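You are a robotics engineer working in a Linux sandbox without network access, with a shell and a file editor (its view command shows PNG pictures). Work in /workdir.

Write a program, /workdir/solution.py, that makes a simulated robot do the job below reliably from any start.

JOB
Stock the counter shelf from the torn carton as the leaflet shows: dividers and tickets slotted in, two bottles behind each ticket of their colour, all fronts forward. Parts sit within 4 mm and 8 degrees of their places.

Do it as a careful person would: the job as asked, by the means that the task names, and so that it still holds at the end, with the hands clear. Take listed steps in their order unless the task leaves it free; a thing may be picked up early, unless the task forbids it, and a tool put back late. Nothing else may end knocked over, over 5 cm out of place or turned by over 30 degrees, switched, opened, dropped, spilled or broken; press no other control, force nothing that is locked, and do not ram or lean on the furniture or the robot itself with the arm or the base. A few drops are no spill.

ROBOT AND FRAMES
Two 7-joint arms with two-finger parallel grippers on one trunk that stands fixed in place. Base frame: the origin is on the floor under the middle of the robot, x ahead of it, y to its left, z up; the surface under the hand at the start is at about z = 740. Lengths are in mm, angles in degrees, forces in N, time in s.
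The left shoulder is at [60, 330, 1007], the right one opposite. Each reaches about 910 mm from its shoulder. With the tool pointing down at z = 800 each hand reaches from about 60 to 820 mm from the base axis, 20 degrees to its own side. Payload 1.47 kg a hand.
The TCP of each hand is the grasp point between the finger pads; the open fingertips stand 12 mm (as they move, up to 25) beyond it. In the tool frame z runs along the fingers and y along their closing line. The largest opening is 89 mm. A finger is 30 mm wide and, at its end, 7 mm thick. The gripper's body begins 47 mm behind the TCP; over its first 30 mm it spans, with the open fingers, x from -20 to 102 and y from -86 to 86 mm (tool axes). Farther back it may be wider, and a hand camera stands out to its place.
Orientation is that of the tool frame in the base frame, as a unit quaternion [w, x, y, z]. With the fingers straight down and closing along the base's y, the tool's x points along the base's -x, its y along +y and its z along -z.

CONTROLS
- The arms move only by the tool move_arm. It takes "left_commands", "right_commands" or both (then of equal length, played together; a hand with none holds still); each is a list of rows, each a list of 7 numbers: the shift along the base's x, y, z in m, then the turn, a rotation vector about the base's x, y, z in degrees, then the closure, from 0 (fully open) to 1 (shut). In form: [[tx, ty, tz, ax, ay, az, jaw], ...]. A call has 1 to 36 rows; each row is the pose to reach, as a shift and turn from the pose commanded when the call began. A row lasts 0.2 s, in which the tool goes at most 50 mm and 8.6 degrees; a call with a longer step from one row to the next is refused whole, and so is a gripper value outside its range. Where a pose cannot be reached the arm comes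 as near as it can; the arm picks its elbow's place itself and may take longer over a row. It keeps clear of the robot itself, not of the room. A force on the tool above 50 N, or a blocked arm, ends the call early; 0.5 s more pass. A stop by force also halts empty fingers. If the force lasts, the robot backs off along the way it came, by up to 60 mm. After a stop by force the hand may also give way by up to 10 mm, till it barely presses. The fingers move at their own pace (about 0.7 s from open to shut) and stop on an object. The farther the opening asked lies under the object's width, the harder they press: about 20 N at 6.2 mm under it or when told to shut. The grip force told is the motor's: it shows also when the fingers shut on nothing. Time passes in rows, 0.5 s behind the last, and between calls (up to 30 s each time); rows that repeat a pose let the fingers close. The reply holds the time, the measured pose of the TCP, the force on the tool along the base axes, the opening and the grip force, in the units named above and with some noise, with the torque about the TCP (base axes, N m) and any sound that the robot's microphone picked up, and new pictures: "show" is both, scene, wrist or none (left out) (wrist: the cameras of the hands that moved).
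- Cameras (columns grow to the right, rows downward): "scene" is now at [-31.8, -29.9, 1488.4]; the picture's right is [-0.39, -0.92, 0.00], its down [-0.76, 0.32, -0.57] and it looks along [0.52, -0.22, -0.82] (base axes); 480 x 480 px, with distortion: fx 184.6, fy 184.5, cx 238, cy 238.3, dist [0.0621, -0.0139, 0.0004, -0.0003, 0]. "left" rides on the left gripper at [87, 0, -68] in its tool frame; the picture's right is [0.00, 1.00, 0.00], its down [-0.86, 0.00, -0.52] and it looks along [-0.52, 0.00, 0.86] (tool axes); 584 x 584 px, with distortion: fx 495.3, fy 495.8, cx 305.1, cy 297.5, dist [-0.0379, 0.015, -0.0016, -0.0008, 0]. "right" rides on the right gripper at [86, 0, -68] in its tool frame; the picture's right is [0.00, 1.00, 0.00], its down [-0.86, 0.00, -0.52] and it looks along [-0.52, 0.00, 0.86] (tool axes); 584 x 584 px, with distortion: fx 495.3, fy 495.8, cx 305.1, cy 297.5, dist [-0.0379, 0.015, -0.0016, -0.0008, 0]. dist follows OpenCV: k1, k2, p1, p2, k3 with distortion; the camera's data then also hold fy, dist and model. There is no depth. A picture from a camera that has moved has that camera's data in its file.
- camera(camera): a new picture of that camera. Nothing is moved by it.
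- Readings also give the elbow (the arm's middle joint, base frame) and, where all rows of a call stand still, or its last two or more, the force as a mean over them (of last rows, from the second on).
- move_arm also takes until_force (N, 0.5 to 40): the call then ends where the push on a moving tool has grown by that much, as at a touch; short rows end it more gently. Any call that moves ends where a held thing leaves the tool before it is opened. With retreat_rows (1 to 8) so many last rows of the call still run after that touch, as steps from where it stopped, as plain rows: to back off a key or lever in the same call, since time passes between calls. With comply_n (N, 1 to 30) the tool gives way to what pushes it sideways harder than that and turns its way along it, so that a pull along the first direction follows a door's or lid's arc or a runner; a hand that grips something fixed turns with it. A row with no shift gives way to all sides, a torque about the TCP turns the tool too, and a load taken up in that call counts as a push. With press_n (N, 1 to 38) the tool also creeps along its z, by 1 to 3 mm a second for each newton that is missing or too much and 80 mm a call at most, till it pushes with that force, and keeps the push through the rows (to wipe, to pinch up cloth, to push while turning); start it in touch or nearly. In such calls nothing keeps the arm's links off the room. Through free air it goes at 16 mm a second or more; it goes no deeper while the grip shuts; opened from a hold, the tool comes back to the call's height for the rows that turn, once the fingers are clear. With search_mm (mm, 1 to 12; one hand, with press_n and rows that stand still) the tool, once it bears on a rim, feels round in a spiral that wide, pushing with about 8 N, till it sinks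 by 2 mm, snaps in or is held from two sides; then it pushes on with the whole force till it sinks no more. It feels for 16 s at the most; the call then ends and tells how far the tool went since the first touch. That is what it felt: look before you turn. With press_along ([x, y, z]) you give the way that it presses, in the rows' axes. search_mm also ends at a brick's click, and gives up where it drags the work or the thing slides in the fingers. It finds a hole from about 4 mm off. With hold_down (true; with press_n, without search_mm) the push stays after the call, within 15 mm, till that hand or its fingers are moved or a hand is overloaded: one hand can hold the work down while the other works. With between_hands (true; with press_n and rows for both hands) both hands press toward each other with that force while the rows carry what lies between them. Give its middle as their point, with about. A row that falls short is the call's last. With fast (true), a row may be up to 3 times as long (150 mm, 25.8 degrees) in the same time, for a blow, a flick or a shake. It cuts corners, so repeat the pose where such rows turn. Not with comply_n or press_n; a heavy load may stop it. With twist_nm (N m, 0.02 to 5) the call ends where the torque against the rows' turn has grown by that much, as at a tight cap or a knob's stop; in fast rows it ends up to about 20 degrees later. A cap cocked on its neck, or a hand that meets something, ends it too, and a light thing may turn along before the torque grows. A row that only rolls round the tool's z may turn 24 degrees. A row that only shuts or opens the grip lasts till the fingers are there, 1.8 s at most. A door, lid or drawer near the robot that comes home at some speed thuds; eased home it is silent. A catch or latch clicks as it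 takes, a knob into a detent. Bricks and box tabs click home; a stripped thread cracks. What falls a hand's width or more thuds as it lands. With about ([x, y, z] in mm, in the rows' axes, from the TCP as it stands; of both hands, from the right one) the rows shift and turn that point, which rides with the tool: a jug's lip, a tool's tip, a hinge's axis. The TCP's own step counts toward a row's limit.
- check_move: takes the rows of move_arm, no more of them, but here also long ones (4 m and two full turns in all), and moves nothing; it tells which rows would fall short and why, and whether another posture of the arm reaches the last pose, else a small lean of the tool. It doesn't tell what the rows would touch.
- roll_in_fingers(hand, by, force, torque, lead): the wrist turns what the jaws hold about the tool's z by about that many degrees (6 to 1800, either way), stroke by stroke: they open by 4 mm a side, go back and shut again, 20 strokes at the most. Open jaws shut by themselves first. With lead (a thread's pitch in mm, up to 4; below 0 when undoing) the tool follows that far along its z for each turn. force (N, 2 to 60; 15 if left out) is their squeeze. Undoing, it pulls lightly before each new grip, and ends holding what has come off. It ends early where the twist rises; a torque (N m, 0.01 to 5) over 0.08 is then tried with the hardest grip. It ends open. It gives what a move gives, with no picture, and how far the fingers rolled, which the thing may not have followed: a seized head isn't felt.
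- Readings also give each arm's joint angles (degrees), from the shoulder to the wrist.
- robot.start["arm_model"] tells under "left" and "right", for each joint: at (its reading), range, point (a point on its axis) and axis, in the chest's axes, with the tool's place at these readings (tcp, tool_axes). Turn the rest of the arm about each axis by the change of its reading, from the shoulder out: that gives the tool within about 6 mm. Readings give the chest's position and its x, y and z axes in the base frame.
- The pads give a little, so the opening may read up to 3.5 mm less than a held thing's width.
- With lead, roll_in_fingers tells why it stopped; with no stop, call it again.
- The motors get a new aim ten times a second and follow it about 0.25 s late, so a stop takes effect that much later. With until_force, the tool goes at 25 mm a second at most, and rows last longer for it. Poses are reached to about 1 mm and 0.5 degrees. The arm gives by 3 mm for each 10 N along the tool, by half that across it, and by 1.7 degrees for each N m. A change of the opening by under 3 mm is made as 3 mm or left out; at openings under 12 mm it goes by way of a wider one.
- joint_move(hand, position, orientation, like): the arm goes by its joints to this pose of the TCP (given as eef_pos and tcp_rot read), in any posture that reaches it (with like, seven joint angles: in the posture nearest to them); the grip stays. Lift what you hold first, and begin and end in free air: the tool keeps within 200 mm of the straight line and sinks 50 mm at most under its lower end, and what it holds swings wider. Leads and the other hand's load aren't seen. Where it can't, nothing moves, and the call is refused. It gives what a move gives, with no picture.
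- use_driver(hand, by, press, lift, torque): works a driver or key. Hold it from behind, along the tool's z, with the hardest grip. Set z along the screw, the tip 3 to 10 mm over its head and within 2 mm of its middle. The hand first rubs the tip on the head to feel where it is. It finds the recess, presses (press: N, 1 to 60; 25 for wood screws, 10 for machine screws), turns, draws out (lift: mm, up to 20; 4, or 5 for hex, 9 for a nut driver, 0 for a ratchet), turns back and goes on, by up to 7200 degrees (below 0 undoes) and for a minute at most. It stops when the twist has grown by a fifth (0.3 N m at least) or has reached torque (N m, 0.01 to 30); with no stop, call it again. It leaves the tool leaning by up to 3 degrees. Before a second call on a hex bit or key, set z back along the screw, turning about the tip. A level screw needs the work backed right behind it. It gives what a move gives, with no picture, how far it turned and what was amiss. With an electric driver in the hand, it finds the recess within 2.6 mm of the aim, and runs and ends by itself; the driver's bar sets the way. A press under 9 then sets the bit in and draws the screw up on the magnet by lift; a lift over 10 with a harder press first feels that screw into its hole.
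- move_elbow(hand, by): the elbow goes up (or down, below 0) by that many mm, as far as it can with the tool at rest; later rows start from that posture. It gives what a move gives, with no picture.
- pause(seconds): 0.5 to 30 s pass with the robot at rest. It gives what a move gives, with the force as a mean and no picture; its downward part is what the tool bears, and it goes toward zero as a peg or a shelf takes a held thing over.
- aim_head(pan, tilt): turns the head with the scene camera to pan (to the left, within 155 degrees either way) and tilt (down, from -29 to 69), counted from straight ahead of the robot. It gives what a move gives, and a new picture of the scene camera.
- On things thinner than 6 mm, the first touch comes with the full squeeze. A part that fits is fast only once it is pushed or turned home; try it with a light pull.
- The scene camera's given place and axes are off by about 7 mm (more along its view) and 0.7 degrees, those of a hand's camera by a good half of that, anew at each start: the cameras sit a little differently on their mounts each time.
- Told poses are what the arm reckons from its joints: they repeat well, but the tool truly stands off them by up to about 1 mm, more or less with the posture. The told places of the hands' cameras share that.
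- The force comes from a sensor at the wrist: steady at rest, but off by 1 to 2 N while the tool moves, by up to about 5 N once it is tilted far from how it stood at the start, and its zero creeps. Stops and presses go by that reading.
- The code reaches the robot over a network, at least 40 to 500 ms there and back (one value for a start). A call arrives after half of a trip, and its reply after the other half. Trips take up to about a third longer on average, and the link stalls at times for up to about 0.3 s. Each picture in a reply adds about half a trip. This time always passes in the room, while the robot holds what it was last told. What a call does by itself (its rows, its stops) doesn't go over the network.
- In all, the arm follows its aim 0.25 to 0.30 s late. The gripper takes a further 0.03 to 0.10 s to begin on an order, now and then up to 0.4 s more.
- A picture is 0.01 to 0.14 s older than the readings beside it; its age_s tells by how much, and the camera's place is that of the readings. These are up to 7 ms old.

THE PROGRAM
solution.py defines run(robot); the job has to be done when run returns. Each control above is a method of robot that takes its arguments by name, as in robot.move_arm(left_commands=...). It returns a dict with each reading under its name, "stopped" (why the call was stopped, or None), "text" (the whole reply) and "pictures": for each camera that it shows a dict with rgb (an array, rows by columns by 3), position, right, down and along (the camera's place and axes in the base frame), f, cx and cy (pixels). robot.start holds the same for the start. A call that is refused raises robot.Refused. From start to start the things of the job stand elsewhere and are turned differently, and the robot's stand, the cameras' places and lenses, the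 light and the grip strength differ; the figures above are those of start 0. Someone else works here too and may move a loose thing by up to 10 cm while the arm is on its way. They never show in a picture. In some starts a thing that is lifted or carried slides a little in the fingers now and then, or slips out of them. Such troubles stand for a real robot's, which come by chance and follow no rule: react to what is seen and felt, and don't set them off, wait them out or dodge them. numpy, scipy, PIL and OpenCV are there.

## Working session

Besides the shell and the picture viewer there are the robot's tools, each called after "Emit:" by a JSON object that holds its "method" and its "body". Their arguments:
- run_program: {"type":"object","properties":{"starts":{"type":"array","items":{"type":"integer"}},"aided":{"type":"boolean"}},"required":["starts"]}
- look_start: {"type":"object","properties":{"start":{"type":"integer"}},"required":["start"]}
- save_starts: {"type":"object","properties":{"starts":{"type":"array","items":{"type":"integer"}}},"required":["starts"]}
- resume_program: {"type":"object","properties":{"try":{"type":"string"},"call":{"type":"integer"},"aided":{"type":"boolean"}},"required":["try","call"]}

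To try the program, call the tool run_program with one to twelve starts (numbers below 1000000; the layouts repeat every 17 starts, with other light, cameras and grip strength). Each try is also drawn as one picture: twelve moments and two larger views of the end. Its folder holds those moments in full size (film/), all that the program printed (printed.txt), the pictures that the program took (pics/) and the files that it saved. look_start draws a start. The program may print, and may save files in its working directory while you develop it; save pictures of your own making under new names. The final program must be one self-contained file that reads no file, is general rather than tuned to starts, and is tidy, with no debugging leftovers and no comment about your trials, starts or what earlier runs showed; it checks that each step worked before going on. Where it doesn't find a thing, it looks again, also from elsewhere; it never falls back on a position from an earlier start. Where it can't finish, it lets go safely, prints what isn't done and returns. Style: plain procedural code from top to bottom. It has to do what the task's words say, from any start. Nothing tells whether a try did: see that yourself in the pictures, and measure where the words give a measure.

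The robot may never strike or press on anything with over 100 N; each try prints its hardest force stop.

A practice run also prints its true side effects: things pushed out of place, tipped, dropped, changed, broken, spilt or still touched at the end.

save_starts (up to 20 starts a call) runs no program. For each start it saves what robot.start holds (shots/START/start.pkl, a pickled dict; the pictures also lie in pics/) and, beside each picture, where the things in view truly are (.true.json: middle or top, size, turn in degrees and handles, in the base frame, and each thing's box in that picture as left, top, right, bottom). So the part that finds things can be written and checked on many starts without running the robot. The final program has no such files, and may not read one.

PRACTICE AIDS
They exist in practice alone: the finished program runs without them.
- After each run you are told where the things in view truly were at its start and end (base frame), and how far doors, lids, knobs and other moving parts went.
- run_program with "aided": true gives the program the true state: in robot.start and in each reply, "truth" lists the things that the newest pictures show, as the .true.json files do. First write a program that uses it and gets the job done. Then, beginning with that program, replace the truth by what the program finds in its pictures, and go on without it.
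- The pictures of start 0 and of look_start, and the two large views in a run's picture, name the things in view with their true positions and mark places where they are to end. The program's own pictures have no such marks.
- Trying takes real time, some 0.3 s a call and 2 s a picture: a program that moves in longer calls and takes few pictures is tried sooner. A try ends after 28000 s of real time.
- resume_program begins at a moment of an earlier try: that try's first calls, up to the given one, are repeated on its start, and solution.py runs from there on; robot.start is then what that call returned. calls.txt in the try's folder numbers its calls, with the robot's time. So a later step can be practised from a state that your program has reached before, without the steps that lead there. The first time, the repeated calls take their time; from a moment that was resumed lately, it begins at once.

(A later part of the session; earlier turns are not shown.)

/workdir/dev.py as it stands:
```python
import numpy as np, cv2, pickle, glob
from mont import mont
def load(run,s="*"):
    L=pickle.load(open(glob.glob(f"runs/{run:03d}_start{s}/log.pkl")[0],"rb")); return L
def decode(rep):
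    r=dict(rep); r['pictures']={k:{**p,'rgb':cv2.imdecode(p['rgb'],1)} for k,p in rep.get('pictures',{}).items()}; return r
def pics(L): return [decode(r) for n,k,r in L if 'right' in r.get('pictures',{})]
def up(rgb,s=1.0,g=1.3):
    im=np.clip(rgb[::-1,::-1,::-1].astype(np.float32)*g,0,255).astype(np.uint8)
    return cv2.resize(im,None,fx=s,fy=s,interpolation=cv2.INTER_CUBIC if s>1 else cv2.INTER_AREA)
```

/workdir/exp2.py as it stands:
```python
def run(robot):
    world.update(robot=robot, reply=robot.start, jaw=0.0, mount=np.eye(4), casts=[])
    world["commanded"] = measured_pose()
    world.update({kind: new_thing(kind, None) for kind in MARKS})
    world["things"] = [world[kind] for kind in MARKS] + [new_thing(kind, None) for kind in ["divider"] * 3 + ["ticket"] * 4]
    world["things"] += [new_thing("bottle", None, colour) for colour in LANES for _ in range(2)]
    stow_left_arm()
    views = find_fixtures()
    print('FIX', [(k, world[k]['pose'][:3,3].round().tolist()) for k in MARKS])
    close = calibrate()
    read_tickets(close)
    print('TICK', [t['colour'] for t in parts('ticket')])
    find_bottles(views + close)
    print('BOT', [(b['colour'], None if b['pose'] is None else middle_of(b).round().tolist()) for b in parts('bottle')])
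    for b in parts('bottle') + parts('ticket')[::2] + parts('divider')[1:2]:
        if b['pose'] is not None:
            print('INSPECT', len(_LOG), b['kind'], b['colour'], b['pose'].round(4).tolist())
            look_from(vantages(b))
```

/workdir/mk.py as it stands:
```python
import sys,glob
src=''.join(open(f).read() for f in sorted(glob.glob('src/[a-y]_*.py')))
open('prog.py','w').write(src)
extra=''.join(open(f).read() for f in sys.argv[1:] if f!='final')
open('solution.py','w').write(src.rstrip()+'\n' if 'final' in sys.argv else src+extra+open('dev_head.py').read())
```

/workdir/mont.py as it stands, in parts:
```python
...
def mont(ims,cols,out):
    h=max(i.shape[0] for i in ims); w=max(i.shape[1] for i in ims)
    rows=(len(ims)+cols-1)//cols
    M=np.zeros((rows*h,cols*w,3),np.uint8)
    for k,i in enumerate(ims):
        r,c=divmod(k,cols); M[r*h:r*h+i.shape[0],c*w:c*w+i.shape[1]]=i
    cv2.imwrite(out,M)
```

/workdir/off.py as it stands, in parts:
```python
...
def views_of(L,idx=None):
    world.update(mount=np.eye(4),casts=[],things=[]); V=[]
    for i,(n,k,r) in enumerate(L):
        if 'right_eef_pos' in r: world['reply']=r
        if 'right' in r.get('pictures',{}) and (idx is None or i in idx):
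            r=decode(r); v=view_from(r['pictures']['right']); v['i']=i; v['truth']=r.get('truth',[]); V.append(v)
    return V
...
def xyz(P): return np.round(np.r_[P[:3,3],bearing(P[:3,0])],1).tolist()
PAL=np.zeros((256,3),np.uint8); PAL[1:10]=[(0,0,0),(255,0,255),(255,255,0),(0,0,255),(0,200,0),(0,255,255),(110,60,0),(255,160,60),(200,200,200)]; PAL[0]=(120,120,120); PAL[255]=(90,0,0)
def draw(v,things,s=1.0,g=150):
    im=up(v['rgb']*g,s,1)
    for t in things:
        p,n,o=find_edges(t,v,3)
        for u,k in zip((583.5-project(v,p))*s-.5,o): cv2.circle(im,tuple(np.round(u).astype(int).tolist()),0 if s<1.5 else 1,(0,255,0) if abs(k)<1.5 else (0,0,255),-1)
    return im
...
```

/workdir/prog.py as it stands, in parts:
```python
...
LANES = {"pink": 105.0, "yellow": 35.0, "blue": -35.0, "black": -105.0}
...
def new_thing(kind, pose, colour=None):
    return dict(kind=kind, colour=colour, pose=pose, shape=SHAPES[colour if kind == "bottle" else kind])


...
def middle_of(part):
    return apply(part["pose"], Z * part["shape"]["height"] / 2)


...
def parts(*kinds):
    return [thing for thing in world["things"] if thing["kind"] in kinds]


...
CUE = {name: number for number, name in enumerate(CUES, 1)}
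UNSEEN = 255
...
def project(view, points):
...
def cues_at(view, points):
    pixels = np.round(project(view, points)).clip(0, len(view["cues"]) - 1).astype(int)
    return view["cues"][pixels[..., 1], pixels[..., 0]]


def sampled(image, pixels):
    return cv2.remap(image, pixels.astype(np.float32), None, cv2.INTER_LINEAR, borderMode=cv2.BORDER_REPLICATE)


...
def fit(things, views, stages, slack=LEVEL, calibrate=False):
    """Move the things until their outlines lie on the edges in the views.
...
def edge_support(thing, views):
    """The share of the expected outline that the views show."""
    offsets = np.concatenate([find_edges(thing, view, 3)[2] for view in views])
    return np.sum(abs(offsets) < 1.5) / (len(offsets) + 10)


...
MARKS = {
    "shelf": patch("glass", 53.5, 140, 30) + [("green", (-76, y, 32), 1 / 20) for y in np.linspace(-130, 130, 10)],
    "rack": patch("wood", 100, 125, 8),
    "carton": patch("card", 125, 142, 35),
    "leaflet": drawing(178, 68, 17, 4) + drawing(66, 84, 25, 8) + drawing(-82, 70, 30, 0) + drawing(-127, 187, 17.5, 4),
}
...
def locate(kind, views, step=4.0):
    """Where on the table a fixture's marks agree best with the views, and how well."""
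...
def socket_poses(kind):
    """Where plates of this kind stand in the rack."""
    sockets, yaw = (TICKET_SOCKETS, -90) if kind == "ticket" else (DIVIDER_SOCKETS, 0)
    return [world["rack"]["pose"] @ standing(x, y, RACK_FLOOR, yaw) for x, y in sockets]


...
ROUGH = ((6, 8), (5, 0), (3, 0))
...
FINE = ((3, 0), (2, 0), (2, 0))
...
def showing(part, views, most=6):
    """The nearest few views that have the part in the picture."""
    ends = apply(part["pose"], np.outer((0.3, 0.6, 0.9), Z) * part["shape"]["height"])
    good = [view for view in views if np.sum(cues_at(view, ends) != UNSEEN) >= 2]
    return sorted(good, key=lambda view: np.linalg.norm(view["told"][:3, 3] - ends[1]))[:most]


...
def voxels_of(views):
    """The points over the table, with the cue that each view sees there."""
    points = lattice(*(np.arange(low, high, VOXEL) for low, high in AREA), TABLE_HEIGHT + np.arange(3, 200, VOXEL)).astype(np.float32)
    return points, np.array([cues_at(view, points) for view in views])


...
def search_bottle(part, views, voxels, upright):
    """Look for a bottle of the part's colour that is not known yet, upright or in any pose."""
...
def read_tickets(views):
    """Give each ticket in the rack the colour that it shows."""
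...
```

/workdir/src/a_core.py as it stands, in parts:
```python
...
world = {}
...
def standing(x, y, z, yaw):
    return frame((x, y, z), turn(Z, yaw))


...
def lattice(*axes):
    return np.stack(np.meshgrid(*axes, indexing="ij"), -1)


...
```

```bash
cd /workdir; grep -v '^$' runs/010_start7/printed.txt | cut -c1-190 | sed -e 's/ w88.[0-9] F\[[^]]*\]//' | head -90
```

```text
  #1 t2.5 move_ [451.9, -101.0, 1025.2] j[30, -5, 0, 112, 0, 72, -150]  ["left joints allow a turn about the tool's z of: [40.0, -360.0]"]
  #2 t5.3 move_ [450.2, -200.3, 1149.9] j[25, -17, -2, 106, -7, 84, -137]  
  #4 t9.4 move_ [380.4, 119.7, 1149.7] j[44, 20, 21, 62, -16, 99, -89]  
  #6 t12.7 move_ [449.9, 150.0, 1149.8] j[46, 29, 15, 50, -17, 94, -62]  
  #8 t16.2 move_ [409.3, -79.9, 1149.9] j[32, -3, 8, 89, -7, 99, -52]  
  #10 t19.2 move_ [379.8, -110.2, 1149.7] j[33, -15, 6, 102, -7, 94, -82]  
  #12 t22.5 move_ [580.0, -110.4, 1149.8] j[26, 22, 1, 58, -9, 99, -94]  
  #14 t25.8 move_ [450.3, -139.7, 1149.7] j[30, -1, 0, 88, -7, 99, -51]  
  #16 t29.8 move_ [599.5, -350.1, 1149.5] j[12, 23, -17, 56, -2, 105, -64]  
  #18 t33.3 move_ [640.3, -440.2, 1150.0] j[4, 28, -23, 52, 7, 98, -34]  
  #20 t36.8 move_ [560.1, -210.5, 1150.1] j[25, 21, -21, 59, 12, 109, 28]  
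  #22 t40.5 move_ [629.5, -230.0, 1150.0] j[22, 30, -30, 49, 24, 104, 71]  
  #24 t44.4 move_ [410.1, -430.5, 1149.8] j[25, -23, -35, 104, -4, 96, 82]  
  #26 t47.7 move_ [340.4, -449.4, 1150.0] j[10, -38, -24, 117, -7, 93, 119]  
  #28 t50.8 move_ [480.2, -510.0, 1149.9] j[8, -8, -32, 96, 3, 86, 126]  
  #30 t53.5 move_ [560.0, -509.9, 1149.5] j[5, 12, -34, 76, 15, 91, 113]  
FIX [('shelf', [616.0, -150.0, 740.0]), ('rack', [632.0, 154.0, 740.0]), ('carton', [648.0, -490.0, 740.0]), ('leaflet', [860.0, -126.0, 740.0])]
  #32 t59.1 move_ [646.9, -235.0, 999.6] j[23, 25, -18, 80, 8, 77, 75]  
  #34 t63.5 move_ [685.8, -134.8, 999.5] j[19, 41, -2, 53, 2, 86, 7]  
  #36 t67.8 move_ [596.1, -59.5, 999.4] j[18, 26, 12, 78, -6, 77, -60]  
  #38 t72.0 move_ [530.9, -118.8, 999.5] j[5, 8, 20, 102, -3, 70, -134]  
  #40 t75.8 move_ [531.6, 158.9, 995.6] j[34, 45, 25, 51, -18, 83, -117]  
  #42 t80.7 move_ [581.2, 192.9, 1008.5] j[39, 44, 12, 53, -10, 66, -41]  
  #44 t85.7 move_ [656.3, 120.1, 1013.6] j[37, 44, 0, 52, 1, 64, 27]  
TICK ['blue', 'pink', 'black', 'yellow']
BOT [('pink', [619.0, -546.0, 812.0]), ('pink', [846.0, -425.0, 807.0]), ('yellow', [729.0, -421.0, 812.0]), ('yellow', [801.0, -25.0, 807.0]), ('blue', [508.0, -220.0, 808.0]), ('blue', [42
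INSPECT 46 bottle pink [[0.454, -0.891, -0.0, 619.036], [0.891, 0.454, 0.0, -545.646], [-0.0, -0.0, 1.0, 744.8182], [0.0, 0.0, 0.0, 1.0]]
  #46 t121.7 move_ [674.7, -580.5, 1004.0] j[-13, 43, -19, 51, 14, 86, 2]  
  #48 t128.9 move_ [528.6, -455.2, 969.3] j[-5, -7, -6, 130, -17, 43, -135]  
INSPECT 50 bottle pink [[-0.1833, -0.9831, -0.0, 846.2508], [0.9831, -0.1833, -0.0, -425.3052], [0.0, -0.0, 1.0, 739.2656], [0.0, 0.0, 0.0, 1.0]]
  #50 t135.8 move_ [830.2, -382.2, 1004.5] j[6, 48, -17, 52, 7, 57, -18]  
  #52 t143.0 move_ [759.7, -478.2, 982.0] j[4, 49, -36, 52, 33, 75, 110]  
INSPECT 54 bottle yellow [[0.5918, -0.8061, 0.0, 729.2775], [0.8061, 0.5918, -0.0, -421.0343], [0.0, 0.0, 1.0, 744.46], [0.0, 0.0, 0.0, 1.0]]
  #54 t148.2 move_ [742.5, -493.0, 1000.8] j[-7, 45, -20, 51, 25, 78, 19]  
  #56 t156.4 move_ [618.9, -357.1, 968.8] j[0, 6, 0, 115, -14, 44, -141]  
INSPECT 58 bottle yellow [[0.0307, -0.9995, 0.0, 801.1959], [0.9995, 0.0307, -0.0, -24.9321], [0.0, 0.0, 1.0, 739.1851], [0.0, 0.0, 0.0, 1.0]]
  #58 t160.7 move_ [673.2, -25.0, 963.0] j[20, 31, 12, 81, -19, 53, -141]  
  #60 t169.1 move_ [799.4, -97.6, 996.2] j[18, 48, -8, 52, 20, 57, 18]  
  #61 t170.1 move_ [799.5, -97.6, 996.1] j[18, 48, -8, 51, 20, 57, 18]  
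INSPECT 63 bottle blue [[0.4376, -0.8992, -0.0, 507.8635], [0.8992, 0.4376, 0.0, -220.3919], [-0.0, -0.0, 1.0, 740.3093], [0.0, 0.0, 0.0, 1.0]]
  #63 t174.5 move_ [598.5, -310.8, 964.7] j[12, 26, -20, 82, 20, 88, 34]  
  #65 t181.4 move_ [417.4, -129.9, 964.9] j[33, -13, 5, 133, -20, 59, -87]  
INSPECT 67 bottle blue [[-0.1538, -0.9881, 0.0, 426.0541], [0.9881, -0.1538, 0.0, -206.7757], [-0.0, 0.0, 1.0, 740.0874], [0.0, 0.0, 0.0, 1.0]]
  #67 t184.8 move_ [298.5, -207.1, 964.3] j[46, -59, -9, 165, -23, 61, -131]  
  #69 t191.0 move_ [537.3, -142.6, 964.6] j[23, 25, 0, 83, -3, 91, -7]  
INSPECT 71 ticket blue [[0.0004, 1.0, 0.0, 559.6679], [-1.0, 0.0004, 0.0, 76.5785], [0.0, -0.0, 1.0, 748.0641], [0.0, 0.0, 0.0, 1.0]]
  #71 t194.6 move_ [638.4, 45.2, 953.2] j[29, 47, 1, 51, 10, 79, 26]  
  #73 t202.2 move_ [431.7, 76.7, 926.4] j[28, 11, 26, 115, -28, 46, -110]  
INSPECT 75 ticket black [[0.0004, 1.0, 0.0, 659.6679], [-1.0, 0.0004, 0.0, 76.616], [0.0, -0.0, 1.0, 748.0591], [0.0, 0.0, 0.0, 1.0]]
  #75 t205.1 move_ [531.7, 76.3, 926.3] j[25, 24, 22, 99, -30, 49, -117]  
  #77 t212.9 move_ [703.4, 29.6, 961.9] j[26, 48, 2, 52, 9, 67, 21]  
INSPECT 79 divider None [[1.0, -0.0004, 0.0, 634.6191], [0.0004, 1.0, 0.0, 206.6066], [-0.0, -0.0, 1.0, 748.0588], [0.0, 0.0, 0.0, 1.0]]
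  #79 t217.8 move_ [633.5, 109.1, 954.5] j[42, 49, -12, 51, 14, 71, 106]  
  #81 t225.3 move_ [562.4, 250.7, 960.8] j[51, 51, 3, 50, -18, 60, -27]  
CPU 39
```

Emit:
{"method": "run_program", "body": {"starts": [0,4,9,15,16,11], "aided": true}}

```text
start 0: the program ran to its end; ended at 259 s after 91 calls; force stops 0; side effects: none; picture: runs/011_start0/film.png
truly, at the start (base frame, mm): shelf divider middle [635.0, 100.0, 777.0], turned -90.0 degrees; shelf divider middle [635.0, 58.0, 777.0], turned -90.0 degrees; shelf divider middle [635.0, 16.0, 777.0], turned -90.0 degrees; shelf ticket middle [610.0, -72.0, 769.0], turned -90.0 degrees; travel shampoo middle [506.0, -285.0, 807.0], turned 62.0 degrees; travel shampoo middle [727.0, -694.0, 812.0], turned 70.0 degrees; shelf ticket middle [710.0, -72.0, 769.0], turned -90.0 degrees; travel shampoo middle [865.0, -655.0, 807.0], turned -164.0 degrees; travel shampoo middle [474.0, -391.0, 807.0], turned -68.0 degrees; shelf ticket middle [560.0, -72.0, 769.0], turned -90.0 degrees; travel shampoo middle [425.0, -643.0, 807.0], turned -69.0 degrees; travel shampoo middle [731.0, -535.0, 812.0], turned -154.0 degrees; shelf ticket middle [660.0, -72.0, 769.0], turned -90.0 degrees; travel shampoo middle [749.0, -258.0, 807.0], turned -73.0 degrees; travel shampoo middle [451.0, -485.0, 807.0], turned -135.0 degrees
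truly, at the end (base frame, mm): shelf divider middle [635.0, 100.0, 777.0], turned -90.0 degrees; shelf divider middle [635.0, 58.0, 777.0], turned -90.0 degrees; shelf divider middle [635.0, 16.0, 777.0], turned -90.0 degrees; shelf ticket middle [610.0, -72.0, 769.0], turned -90.0 degrees; travel shampoo middle [506.0, -285.0, 807.0], turned 62.0 degrees; shelf ticket middle [710.0, -72.0, 769.0], turned -90.0 degrees; shelf ticket middle [560.0, -72.0, 769.0], turned -90.0 degrees; travel shampoo middle [425.0, -643.0, 807.0], turned -69.0 degrees; shelf ticket middle [660.0, -72.0, 769.0], turned -90.0 degrees; travel shampoo middle [749.0, -258.0, 807.0], turned -73.0 degrees; shelf leaflet middle [929.0, -313.0, 873.0], turned -97.0 degrees

start 4: the program ran to its end; ended at 237 s after 91 calls; force stops 0; side effects: none; picture: runs/011_start4/film.png
truly, at the start (base frame, mm): shelf divider middle [585.0, 200.0, 777.0], turned -90.0 degrees; shelf divider middle [585.0, 158.0, 777.0], turned -90.0 degrees; shelf divider middle [585.0, 116.0, 777.0], turned -90.0 degrees; shelf ticket middle [560.0, 28.0, 769.0], turned -90.0 degrees; travel shampoo middle [411.0, -323.0, 807.0], turned 106.0 degrees; travel shampoo middle [579.0, -476.0, 812.0], turned 91.0 degrees; shelf ticket middle [660.0, 28.0, 769.0], turned -90.0 degrees; travel shampoo middle [523.0, -550.0, 812.0], turned 71.0 degrees; travel shampoo middle [699.0, -212.0, 807.0], turned 85.0 degrees; shelf ticket middle [510.0, 28.0, 769.0], turned -90.0 degrees; travel shampoo middle [883.0, -465.0, 807.0], turned 66.0 degrees; travel shampoo middle [537.0, -740.0, 807.0], turned 11.0 degrees; shelf ticket middle [610.0, 28.0, 769.0], turned -90.0 degrees; travel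 shampoo middle [320.0, -242.0, 807.0], turned 174.0 degrees; travel shampoo middle [398.0, -167.0, 807.0], turned 70.0 degrees
truly, at the end (base frame, mm): shelf divider middle [585.0, 200.0, 777.0], turned -90.0 degrees; shelf divider middle [585.0, 158.0, 777.0], turned -90.0 degrees; shelf divider middle [585.0, 116.0, 777.0], turned -90.0 degrees; shelf ticket middle [560.0, 28.0, 769.0], turned -90.0 degrees; travel shampoo middle [411.0, -323.0, 807.0], turned 106.0 degrees; shelf ticket middle [660.0, 28.0, 769.0], turned -90.0 degrees; travel shampoo middle [523.0, -550.0, 812.0], turned 71.0 degrees; travel shampoo middle [699.0, -212.0, 807.0], turned 85.0 degrees; shelf ticket middle [510.0, 28.0, 769.0], turned -90.0 degrees; travel shampoo middle [883.0, -465.0, 807.0], turned 66.0 degrees; travel shampoo middle [537.0, -740.0, 807.0], turned 11.0 degrees; shelf ticket middle [610.0, 28.0, 769.0], turned -90.0 degrees; travel shampoo middle [320.0, -242.0, 807.0], turned 174.0 degrees; travel shampoo middle [398.0, -167.0, 807.0], turned 70.0 degrees; shelf leaflet middle [852.0, -140.0, 873.0], turned -86.0 degrees

start 9: the program ran to its end; ended at 234 s after 88 calls; force stops 0; side effects: none; picture: runs/011_start9/film.png
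truly, at the start (base frame, mm): shelf divider middle [635.0, 150.0, 777.0], turned -90.0 degrees; shelf divider middle [635.0, 108.0, 777.0], turned -90.0 degrees; shelf divider middle [635.0, 66.0, 777.0], turned -90.0 degrees; shelf ticket middle [610.0, -22.0, 769.0], turned -90.0 degrees; travel shampoo middle [566.0, -779.0, 807.0], turned -114.0 degrees; travel shampoo middle [667.0, -675.0, 812.0], turned -61.0 degrees; shelf ticket middle [710.0, -22.0, 769.0], turned -90.0 degrees; travel shampoo middle [746.0, -273.0, 807.0], turned 30.0 degrees; travel shampoo middle [520.0, -405.0, 807.0], turned 144.0 degrees; shelf ticket middle [560.0, -22.0, 769.0], turned -90.0 degrees; travel shampoo middle [789.0, -512.0, 807.0], turned 109.0 degrees; travel shampoo middle [889.0, -594.0, 807.0], turned -160.0 degrees; shelf ticket middle [660.0, -22.0, 769.0], turned -90.0 degrees; travel shampoo middle [711.0, -506.0, 812.0], turned -92.0 degrees; travel shampoo middle [418.0, -526.0, 807.0], turned -112.0 degrees
truly, at the end (base frame, mm): shelf divider middle [635.0, 150.0, 777.0], turned -90.0 degrees; shelf divider middle [635.0, 108.0, 777.0], turned -90.0 degrees; shelf divider middle [635.0, 66.0, 777.0], turned -90.0 degrees; shelf ticket middle [610.0, -22.0, 769.0], turned -90.0 degrees; travel shampoo middle [566.0, -779.0, 807.0], turned -114.0 degrees; travel shampoo middle [667.0, -675.0, 812.0], turned -61.0 degrees; shelf ticket middle [710.0, -22.0, 769.0], turned -90.0 degrees; travel shampoo middle [746.0, -273.0, 807.0], turned 30.0 degrees; shelf ticket middle [560.0, -22.0, 769.0], turned -90.0 degrees; travel shampoo middle [889.0, -594.0, 807.0], turned -160.0 degrees; shelf ticket middle [660.0, -22.0, 769.0], turned -90.0 degrees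; travel shampoo middle [418.0, -526.0, 807.0], turned -112.0 degrees; shelf leaflet middle [908.0, -150.0, 873.0], turned -90.0 degrees

start 15: the program ran to its end; ended at 247 s after 91 calls; force stops 0; side effects: none; picture: runs/011_start15/film.png
truly, at the start (base frame, mm): shelf divider middle [585.0, 150.0, 777.0], turned -90.0 degrees; shelf divider middle [585.0, 108.0, 777.0], turned -90.0 degrees; shelf divider middle [585.0, 66.0, 777.0], turned -90.0 degrees; shelf ticket middle [560.0, -22.0, 769.0], turned -90.0 degrees; travel shampoo middle [290.0, -434.0, 807.0], turned -89.0 degrees; travel shampoo middle [770.0, -612.0, 807.0], turned 88.0 degrees; shelf ticket middle [660.0, -22.0, 769.0], turned -90.0 degrees; travel shampoo middle [523.0, -577.0, 812.0], turned 142.0 degrees; travel shampoo middle [621.0, -669.0, 812.0], turned -175.0 degrees; shelf ticket middle [510.0, -22.0, 769.0], turned -90.0 degrees; travel shampoo middle [421.0, -715.0, 807.0], turned 150.0 degrees; travel shampoo middle [412.0, -473.0, 807.0], turned -166.0 degrees; shelf ticket middle [610.0, -22.0, 769.0], turned -90.0 degrees; travel shampoo middle [703.0, -363.0, 807.0], turned -117.0 degrees; travel shampoo middle [671.0, -495.0, 812.0], turned -82.0 degrees
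truly, at the end (base frame, mm): shelf divider middle [585.0, 150.0, 777.0], turned -90.0 degrees; shelf divider middle [585.0, 108.0, 777.0], turned -90.0 degrees; shelf divider middle [585.0, 66.0, 777.0], turned -90.0 degrees; shelf ticket middle [560.0, -22.0, 769.0], turned -90.0 degrees; shelf ticket middle [660.0, -22.0, 769.0], turned -90.0 degrees; shelf ticket middle [510.0, -22.0, 769.0], turned -90.0 degrees; travel shampoo middle [421.0, -715.0, 807.0], turned 150.0 degrees; travel shampoo middle [412.0, -473.0, 807.0], turned -166.0 degrees; shelf ticket middle [610.0, -22.0, 769.0], turned -90.0 degrees; travel shampoo middle [703.0, -363.0, 807.0], turned -117.0 degrees; shelf leaflet middle [902.0, -231.0, 873.0], turned -92.0 degrees

start 16: the program ran to its end; ended at 217 s after 93 calls; force stops 0; side effects: none; picture: runs/011_start16/film.png
truly, at the start (base frame, mm): shelf divider middle [585.0, 100.0, 777.0], turned -90.0 degrees; shelf divider middle [585.0, 58.0, 777.0], turned -90.0 degrees; shelf divider middle [585.0, 16.0, 777.0], turned -90.0 degrees; shelf ticket middle [560.0, -72.0, 769.0], turned -90.0 degrees; travel shampoo middle [704.0, -366.0, 807.0], turned -131.0 degrees; travel shampoo middle [807.0, -537.0, 807.0], turned 40.0 degrees; shelf ticket middle [660.0, -72.0, 769.0], turned -90.0 degrees; travel shampoo middle [508.0, -828.0, 807.0], turned 178.0 degrees; travel shampoo middle [699.0, -444.0, 807.0], turned 12.0 degrees; shelf ticket middle [510.0, -72.0, 769.0], turned -90.0 degrees; travel shampoo middle [584.0, -599.0, 812.0], turned -102.0 degrees; travel shampoo middle [685.0, -664.0, 812.0], turned -100.0 degrees; shelf ticket middle [610.0, -72.0, 769.0], turned -90.0 degrees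; travel shampoo middle [432.0, -330.0, 807.0], turned -67.0 degrees; travel shampoo middle [418.0, -817.0, 807.0], turned -92.0 degrees
truly, at the end (base frame, mm): shelf divider middle [585.0, 100.0, 777.0], turned -90.0 degrees; shelf divider middle [585.0, 58.0, 777.0], turned -90.0 degrees; shelf divider middle [585.0, 16.0, 777.0], turned -90.0 degrees; shelf ticket middle [560.0, -72.0, 769.0], turned -90.0 degrees; travel shampoo middle [704.0, -366.0, 807.0], turned -131.0 degrees; travel shampoo middle [807.0, -537.0, 807.0], turned 40.0 degrees; shelf ticket middle [660.0, -72.0, 769.0], turned -90.0 degrees; travel shampoo middle [508.0, -828.0, 807.0], turned 178.0 degrees; travel shampoo middle [699.0, -444.0, 807.0], turned 12.0 degrees; shelf ticket middle [510.0, -72.0, 769.0], turned -90.0 degrees; shelf ticket middle [610.0, -72.0, 769.0], turned -90.0 degrees; travel shampoo middle [432.0, -330.0, 807.0], turned -67.0 degrees; travel shampoo middle [418.0, -817.0, 807.0], turned -92.0 degrees; shelf leaflet middle [865.0, -252.0, 873.0], turned -90.0 degrees

start 11: the program ran to its end; ended at 244 s after 90 calls; force stops 0; side effects: none; picture: runs/011_start11/film.png
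truly, at the start (base frame, mm): shelf divider middle [585.0, 150.0, 777.0], turned -90.0 degrees; shelf divider middle [585.0, 108.0, 777.0], turned -90.0 degrees; shelf divider middle [585.0, 66.0, 777.0], turned -90.0 degrees; shelf ticket middle [560.0, -22.0, 769.0], turned -90.0 degrees; travel shampoo middle [341.0, -269.0, 807.0], turned 6.0 degrees; travel shampoo middle [805.0, -474.0, 807.0], turned 2.0 degrees; shelf ticket middle [660.0, -22.0, 769.0], turned -90.0 degrees; travel shampoo middle [302.0, -568.0, 807.0], turned -20.0 degrees; travel shampoo middle [395.0, -526.0, 807.0], turned 178.0 degrees; shelf ticket middle [510.0, -22.0, 769.0], turned -90.0 degrees; travel shampoo middle [681.0, -647.0, 812.0], turned 4.0 degrees; travel shampoo middle [674.0, -482.0, 812.0], turned -56.0 degrees; shelf ticket middle [610.0, -22.0, 769.0], turned -90.0 degrees; travel shampoo middle [429.0, -194.0, 807.0], turned -134.0 degrees
truly, at the end (base frame, mm): shelf divider middle [585.0, 150.0, 777.0], turned -90.0 degrees; shelf divider middle [585.0, 108.0, 777.0], turned -90.0 degrees; shelf divider middle [585.0, 66.0, 777.0], turned -90.0 degrees; shelf ticket middle [560.0, -22.0, 769.0], turned -90.0 degrees; travel shampoo middle [341.0, -269.0, 807.0], turned 6.0 degrees; travel shampoo middle [805.0, -474.0, 807.0], turned 2.0 degrees; shelf ticket middle [660.0, -22.0, 769.0], turned -90.0 degrees; shelf ticket middle [510.0, -22.0, 769.0], turned -90.0 degrees; shelf ticket middle [610.0, -22.0, 769.0], turned -90.0 degrees; travel shampoo middle [700.0, -415.0, 807.0], turned 15.0 degrees; travel shampoo middle [429.0, -194.0, 807.0], turned -134.0 degrees; shelf leaflet middle [865.0, -149.0, 873.0], turned -80.0 degrees
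```

```bash
cd /workdir; for d in runs/011*; do echo $d; grep -E '^(FIX|TICK|BOT|CRASH|CPU)|REFUSED' $d/printed.txt | tr -d "'" | sed -e 's/\.0//g' | cut -c1-250; done
```

```text
runs/011_start0
FIX [(shelf, [616, -298, 740]), (rack, [636, -2, 740]), (carton, [652, -614, 740]), (leaflet, [840, -306, 740])]
TICK [blue, pink, black, yellow]
BOT [(pink, [506, -284, 808]), (pink, [727, -693, 812]), (yellow, [474, -390, 807]), (yellow, [865, -654, 807]), (blue, [425, -642, 807]), (blue, [731, -534, 812]), (black, [451, -484, 807]), (black, None)]
  REFUSED joint_move it found no way there; nothing moved
CPU 31
runs/011_start11
FIX [(shelf, [568, -246, 740]), (rack, [588, 54, 740]), (carton, [604, -578, 740]), (leaflet, [776, -162, 740])]
TICK [blue, pink, black, yellow]
BOT [(pink, [341, -267, 807]), (pink, [806, -472, 807]), (yellow, [303, -567, 807]), (yellow, [395, -525, 807]), (blue, [682, -646, 812]), (blue, [675, -480, 813]), (black, [700, -413, 807]), (black, [430, -193, 807])]
CPU 23
runs/011_start15
FIX [(shelf, [564, -254, 740]), (rack, [584, 54, 740]), (carton, [604, -574, 740]), (leaflet, [812, -230, 740])]
TICK [blue, pink, black, yellow]
BOT [(pink, [289, -436, 808]), (pink, [769, -614, 808]), (yellow, [522, -579, 813]), (yellow, [621, -671, 814]), (blue, [411, -475, 808]), (blue, [421, -717, 809]), (black, [702, -365, 807]), (black, [670, -497, 812])]
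CPU 26
runs/011_start16
FIX [(shelf, [568, -294, 740]), (rack, [584, 6, 740]), (carton, [612, -614, 740]), (leaflet, [776, -246, 740])]
TICK [blue, pink, black, yellow]
BOT [(pink, [703, -366, 808]), (pink, [806, -536, 807]), (yellow, [697, -444, 807]), (yellow, [507, -828, 807]), (blue, [583, -599, 813]), (blue, [684, -663, 812]), (black, [417, -816, 807]), (black, [431, -329, 807])]
CPU 23
runs/011_start4
FIX [(shelf, [564, -202, 740]), (rack, [584, 106, 740]), (carton, [608, -522, 740]), (leaflet, [760, -146, 740])]
TICK [blue, pink, black, yellow]
BOT [(pink, [577, -476, 813]), (pink, [409, -323, 807]), (yellow, [698, -213, 807]), (yellow, [521, -550, 812]), (blue, [536, -741, 807]), (blue, [882, -465, 807]), (black, [319, -242, 806]), (black, [397, -168, 807])]
CPU 22
runs/011_start9
FIX [(shelf, [616, -250, 740]), (rack, [636, 58, 740]), (carton, [668, -578, 740]), (leaflet, [820, -150, 740])]
TICK [blue, pink, black, yellow]
BOT [(pink, [668, -674, 812]), (pink, [567, -779, 808]), (yellow, [747, -273, 807]), (yellow, [521, -404, 808]), (blue, [890, -594, 807]), (blue, [790, -511, 808]), (black, [419, -525, 807]), (black, None)]
CPU 30
```

```bash
cd /workdir && cat >> off.py <<'E'
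def restore(run,s):
    """world as after calibration; returns L, views, survey views"""
    L=load(run,s); V=views_of(L)
    world.update({k:new_thing(k,None) for k in MARKS})
    world['things']=[world[k] for k in MARKS]+[new_thing(k,None) for k in ['divider']*3+['ticket']*4]+[new_thing('bottle',None,c) for c in LANES for _ in range(2)]
    for k in MARKS: world[k]['pose']=locate(k,V[:15])[1]
    for st in (((4,14),(4,8)),((3,4),(3,0),(2,0),(2,0)),()):
        for p,q in zip(parts('divider')+parts('ticket'),socket_poses('divider')+socket_poses('ticket')): p['pose']=q
        fit([world['shelf'],world['rack']],V[15:22],st,calibrate=True)
    read_tickets(V[15:22])
    return L,V
def crop(v,p,r=70,s=1.0,cue=False,g=150):
    u=np.round(583-project(v,np.array(p,float))).astype(int)
    im=PAL[v['cues']][::-1,::-1,::-1] if cue else up(v['rgb']*g,1,1)
    im=cv2.copyMakeBorder(np.ascontiguousarray(im),*[400]*4,cv2.BORDER_CONSTANT)
    u=np.clip(u+400,r,1384-r); return cv2.resize(im[u[1]-r:u[1]+r,u[0]-r:u[0]+r],None,fx=s,fy=s,interpolation=cv2.INTER_CUBIC)
E
python3 mk.py exp2.py; python3 - <<'E'
from off import *
rows=[]
for run,s,p in ((10,7,(728,-137,807)),(10,7,(714,-551,812)),(11,9,(711,-506,812))):
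    L=load(run,s); V=views_of(L)[:22]
    N=[v for v in V if cues_at(v,np.array(p,float))!=UNSEEN][:10]
    for cue in (0,1): rows.append(np.hstack([crop(v,p,70,1,cue) for v in N]+[np.zeros((140,140*(10-len(N)),3),np.uint8)]))
cv2.imwrite('v/a.png',np.vstack(rows))
E
```

```text
(no output)
```

View /workdir/v/a.png

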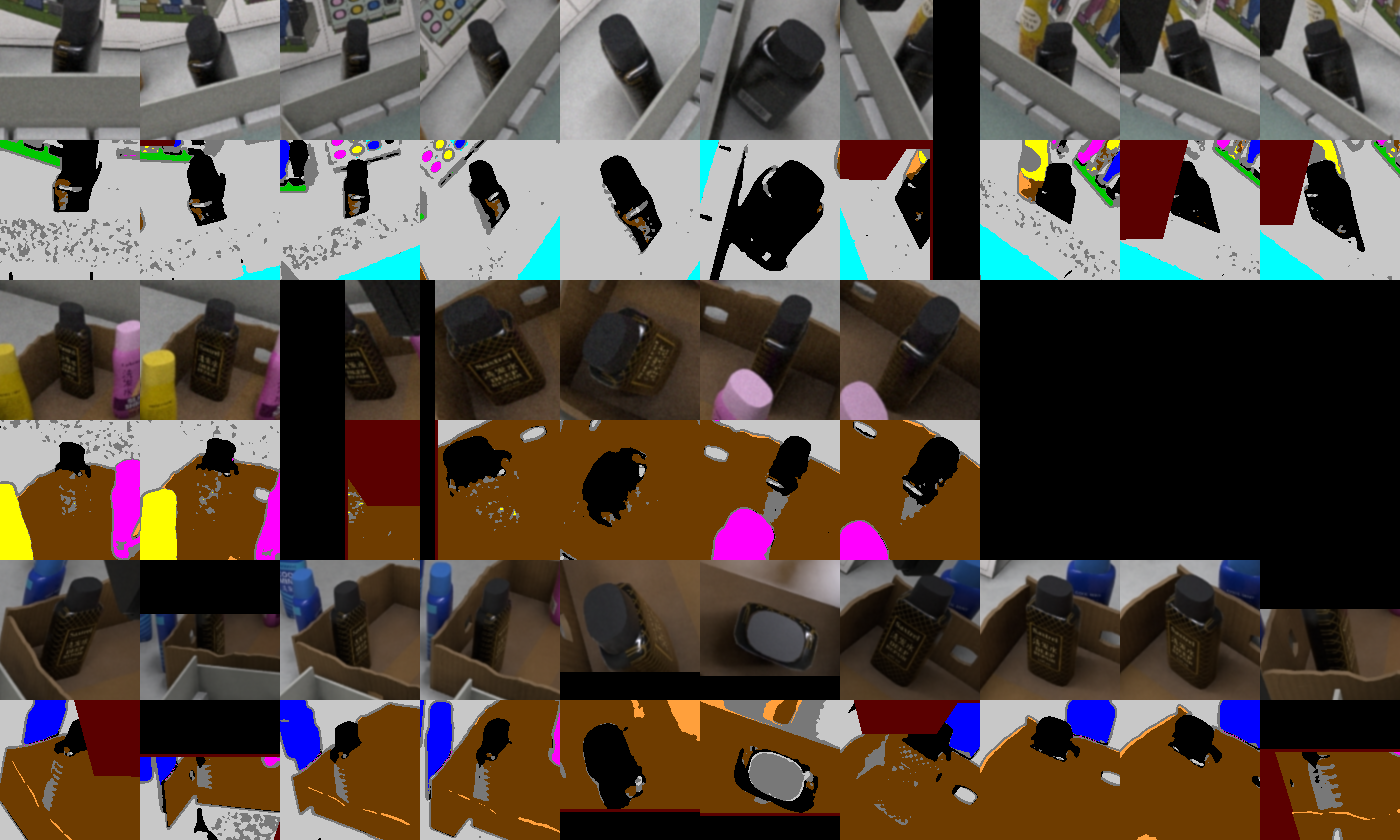

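```bash
cd /workdir && python3 - <<'E'
from off import *
def stats(V,P,label):
    o=[]
    for v in V:
        u=project(v,P); ok=(cues_at(v,P)!=UNSEEN)
        if ok.sum()>3: o.append(sampled(cv2.GaussianBlur(v['rgb'],(0,0),1.5),u[ok][None])[0])
    o=np.concatenate(o); print(label,'V',np.percentile(o.max(1),[5,25,50,75,95]).round(2),'C',np.percentile(np.ptp(o,axis=1),[5,25,50,75,95]).round(3))
for run,s,p in ((10,7,(714,-551,812)),(11,9,(711,-506,812)),(11,15,(671,-495,812))):
    L,V=restore(run,s); V=V[:22]
    P=np.array(p,float)+lattice([-5,0,5],[-5,0,5],np.arange(15,35,4)).reshape(-1,3)
    stats(V,P,'black')
    o=np.concatenate([cv2.GaussianBlur(v['rgb'],(0,0),1.5)[v['cues']==CUE['card']] for v in V[7:15]]); print('card V',np.percentile(o.max(1),[1,5,25,50,75]).round(2),'C',np.percentile(np.ptp(o,axis=1),[1,5,25,50,75]).round(3))
    if s==7:
        import prog
        bf=prog.best_fit
        def spy(part,g,views,slack):
            r=bf(part,g,views,slack)
            if part['colour']=='black':
                N=showing(part,views); print('  try',g[0][:3,3].round(),'->',middle_of(part).round(),round(r,2),round(edge_support(part,N),2) if N else None)
            return r
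        prog.best_fit=spy
        vox=voxels_of(V)
        for b in parts('bottle'): search_bottle(b,V,vox,True)
        prog.best_fit=bf
E
```

```text
black V [0.14 0.17 0.19 0.21 0.27] C [0.016 0.03  0.058 0.108 0.149]
card V [0.12 0.18 0.32 0.47 0.56] C [0.074 0.104 0.169 0.217 0.26 ]
  try [ 730. -138.  740.] -> [ 729. -137.  807.] 0.64 0.64
  try [ 718. -558.  745.] -> [ 713. -552.  812.] 0.69 0.87
  try [ 994. -354.  740.] -> [1002. -348.  807.] 0.38 0.38
  try [ 706. -138.  740.] -> [ 707. -137.  807.] 0.45 0.45
  try [ 724. -162.  740.] -> [ 726. -158.  809.] 0.43 0.43
  try [ 754. -138.  740.] -> [ 749. -134.  807.] 0.36 0.36
  try [ 730. -138.  740.] -> [ 729. -137.  807.] 0.65 0.65
  try [ 718. -558.  745.] -> [ 713. -552.  812.] 0.7 0.87
  try [ 994. -354.  740.] -> [1002. -349.  807.] 0.4 0.4
  try [ 706. -138.  740.] -> [ 707. -137.  807.] 0.46 0.46
  try [ 724. -162.  740.] -> [ 726. -158.  809.] 0.43 0.43
  try [ 754. -138.  740.] -> [ 749. -134.  807.] 0.36 0.36
black V [0.12 0.16 0.2  0.28 0.53] C [0.011 0.037 0.066 0.095 0.116]
card V [0.13 0.18 0.34 0.47 0.58] C [0.077 0.105 0.173 0.221 0.264]
black V [0.12 0.15 0.2  0.3  0.64] C [0.007 0.023 0.046 0.081 0.107]
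card V [0.12 0.16 0.31 0.45 0.58] C [0.072 0.098 0.169 0.222 0.271]
```

```bash
cd /workdir && python3 - <<'E'
from off import *
L,V=restore(10,7); V=V[:22]
b=parts('bottle')[-1]
for yaw in (155,):
    b['pose']=standing(729,-138,740,yaw); N=showing(b,V); print([v['i'] for v in N],[round(edge_support(b,[v]),2) for v in N])
    fit([b],N,FINE); print(xyz(b['pose']),[round(edge_support(b,[v]),2) for v in N])
ims=[]
for v in N:
    im=draw(v,[b],2.0); u=np.clip(((583-project(v,middle_of(b)))*2).astype(int),200,968); ims.append(im[u[1]-200:u[1]+200,u[0]-200:u[0]+200])
mont(ims,3,'v/a.png')
for y in (0,45,90,135):
    b['pose']=standing(730,-138,740,y); fit([b],N,ROUGH); print(xyz(b['pose']),round(edge_support(b,N),2))
E
```

```text
[35, 33, 37, 39, 23, 13] [np.float64(0.61), np.float64(0.57), np.float64(0.63), np.float64(0.85), np.float64(0.74), np.float64(0.63)]
[728.1, -138.1, 739.8, 155.2] [np.float64(0.72), np.float64(0.86), np.float64(0.78), np.float64(0.83), np.float64(0.88), np.float64(0.71)]
[728.1, -137.0, 739.6, -3.9] 0.58
[732.8, -139.0, 739.0, 39.1] 0.45
[731.5, -136.4, 738.4, 97.0] 0.43
[728.5, -136.8, 739.5, 142.1] 0.64
```

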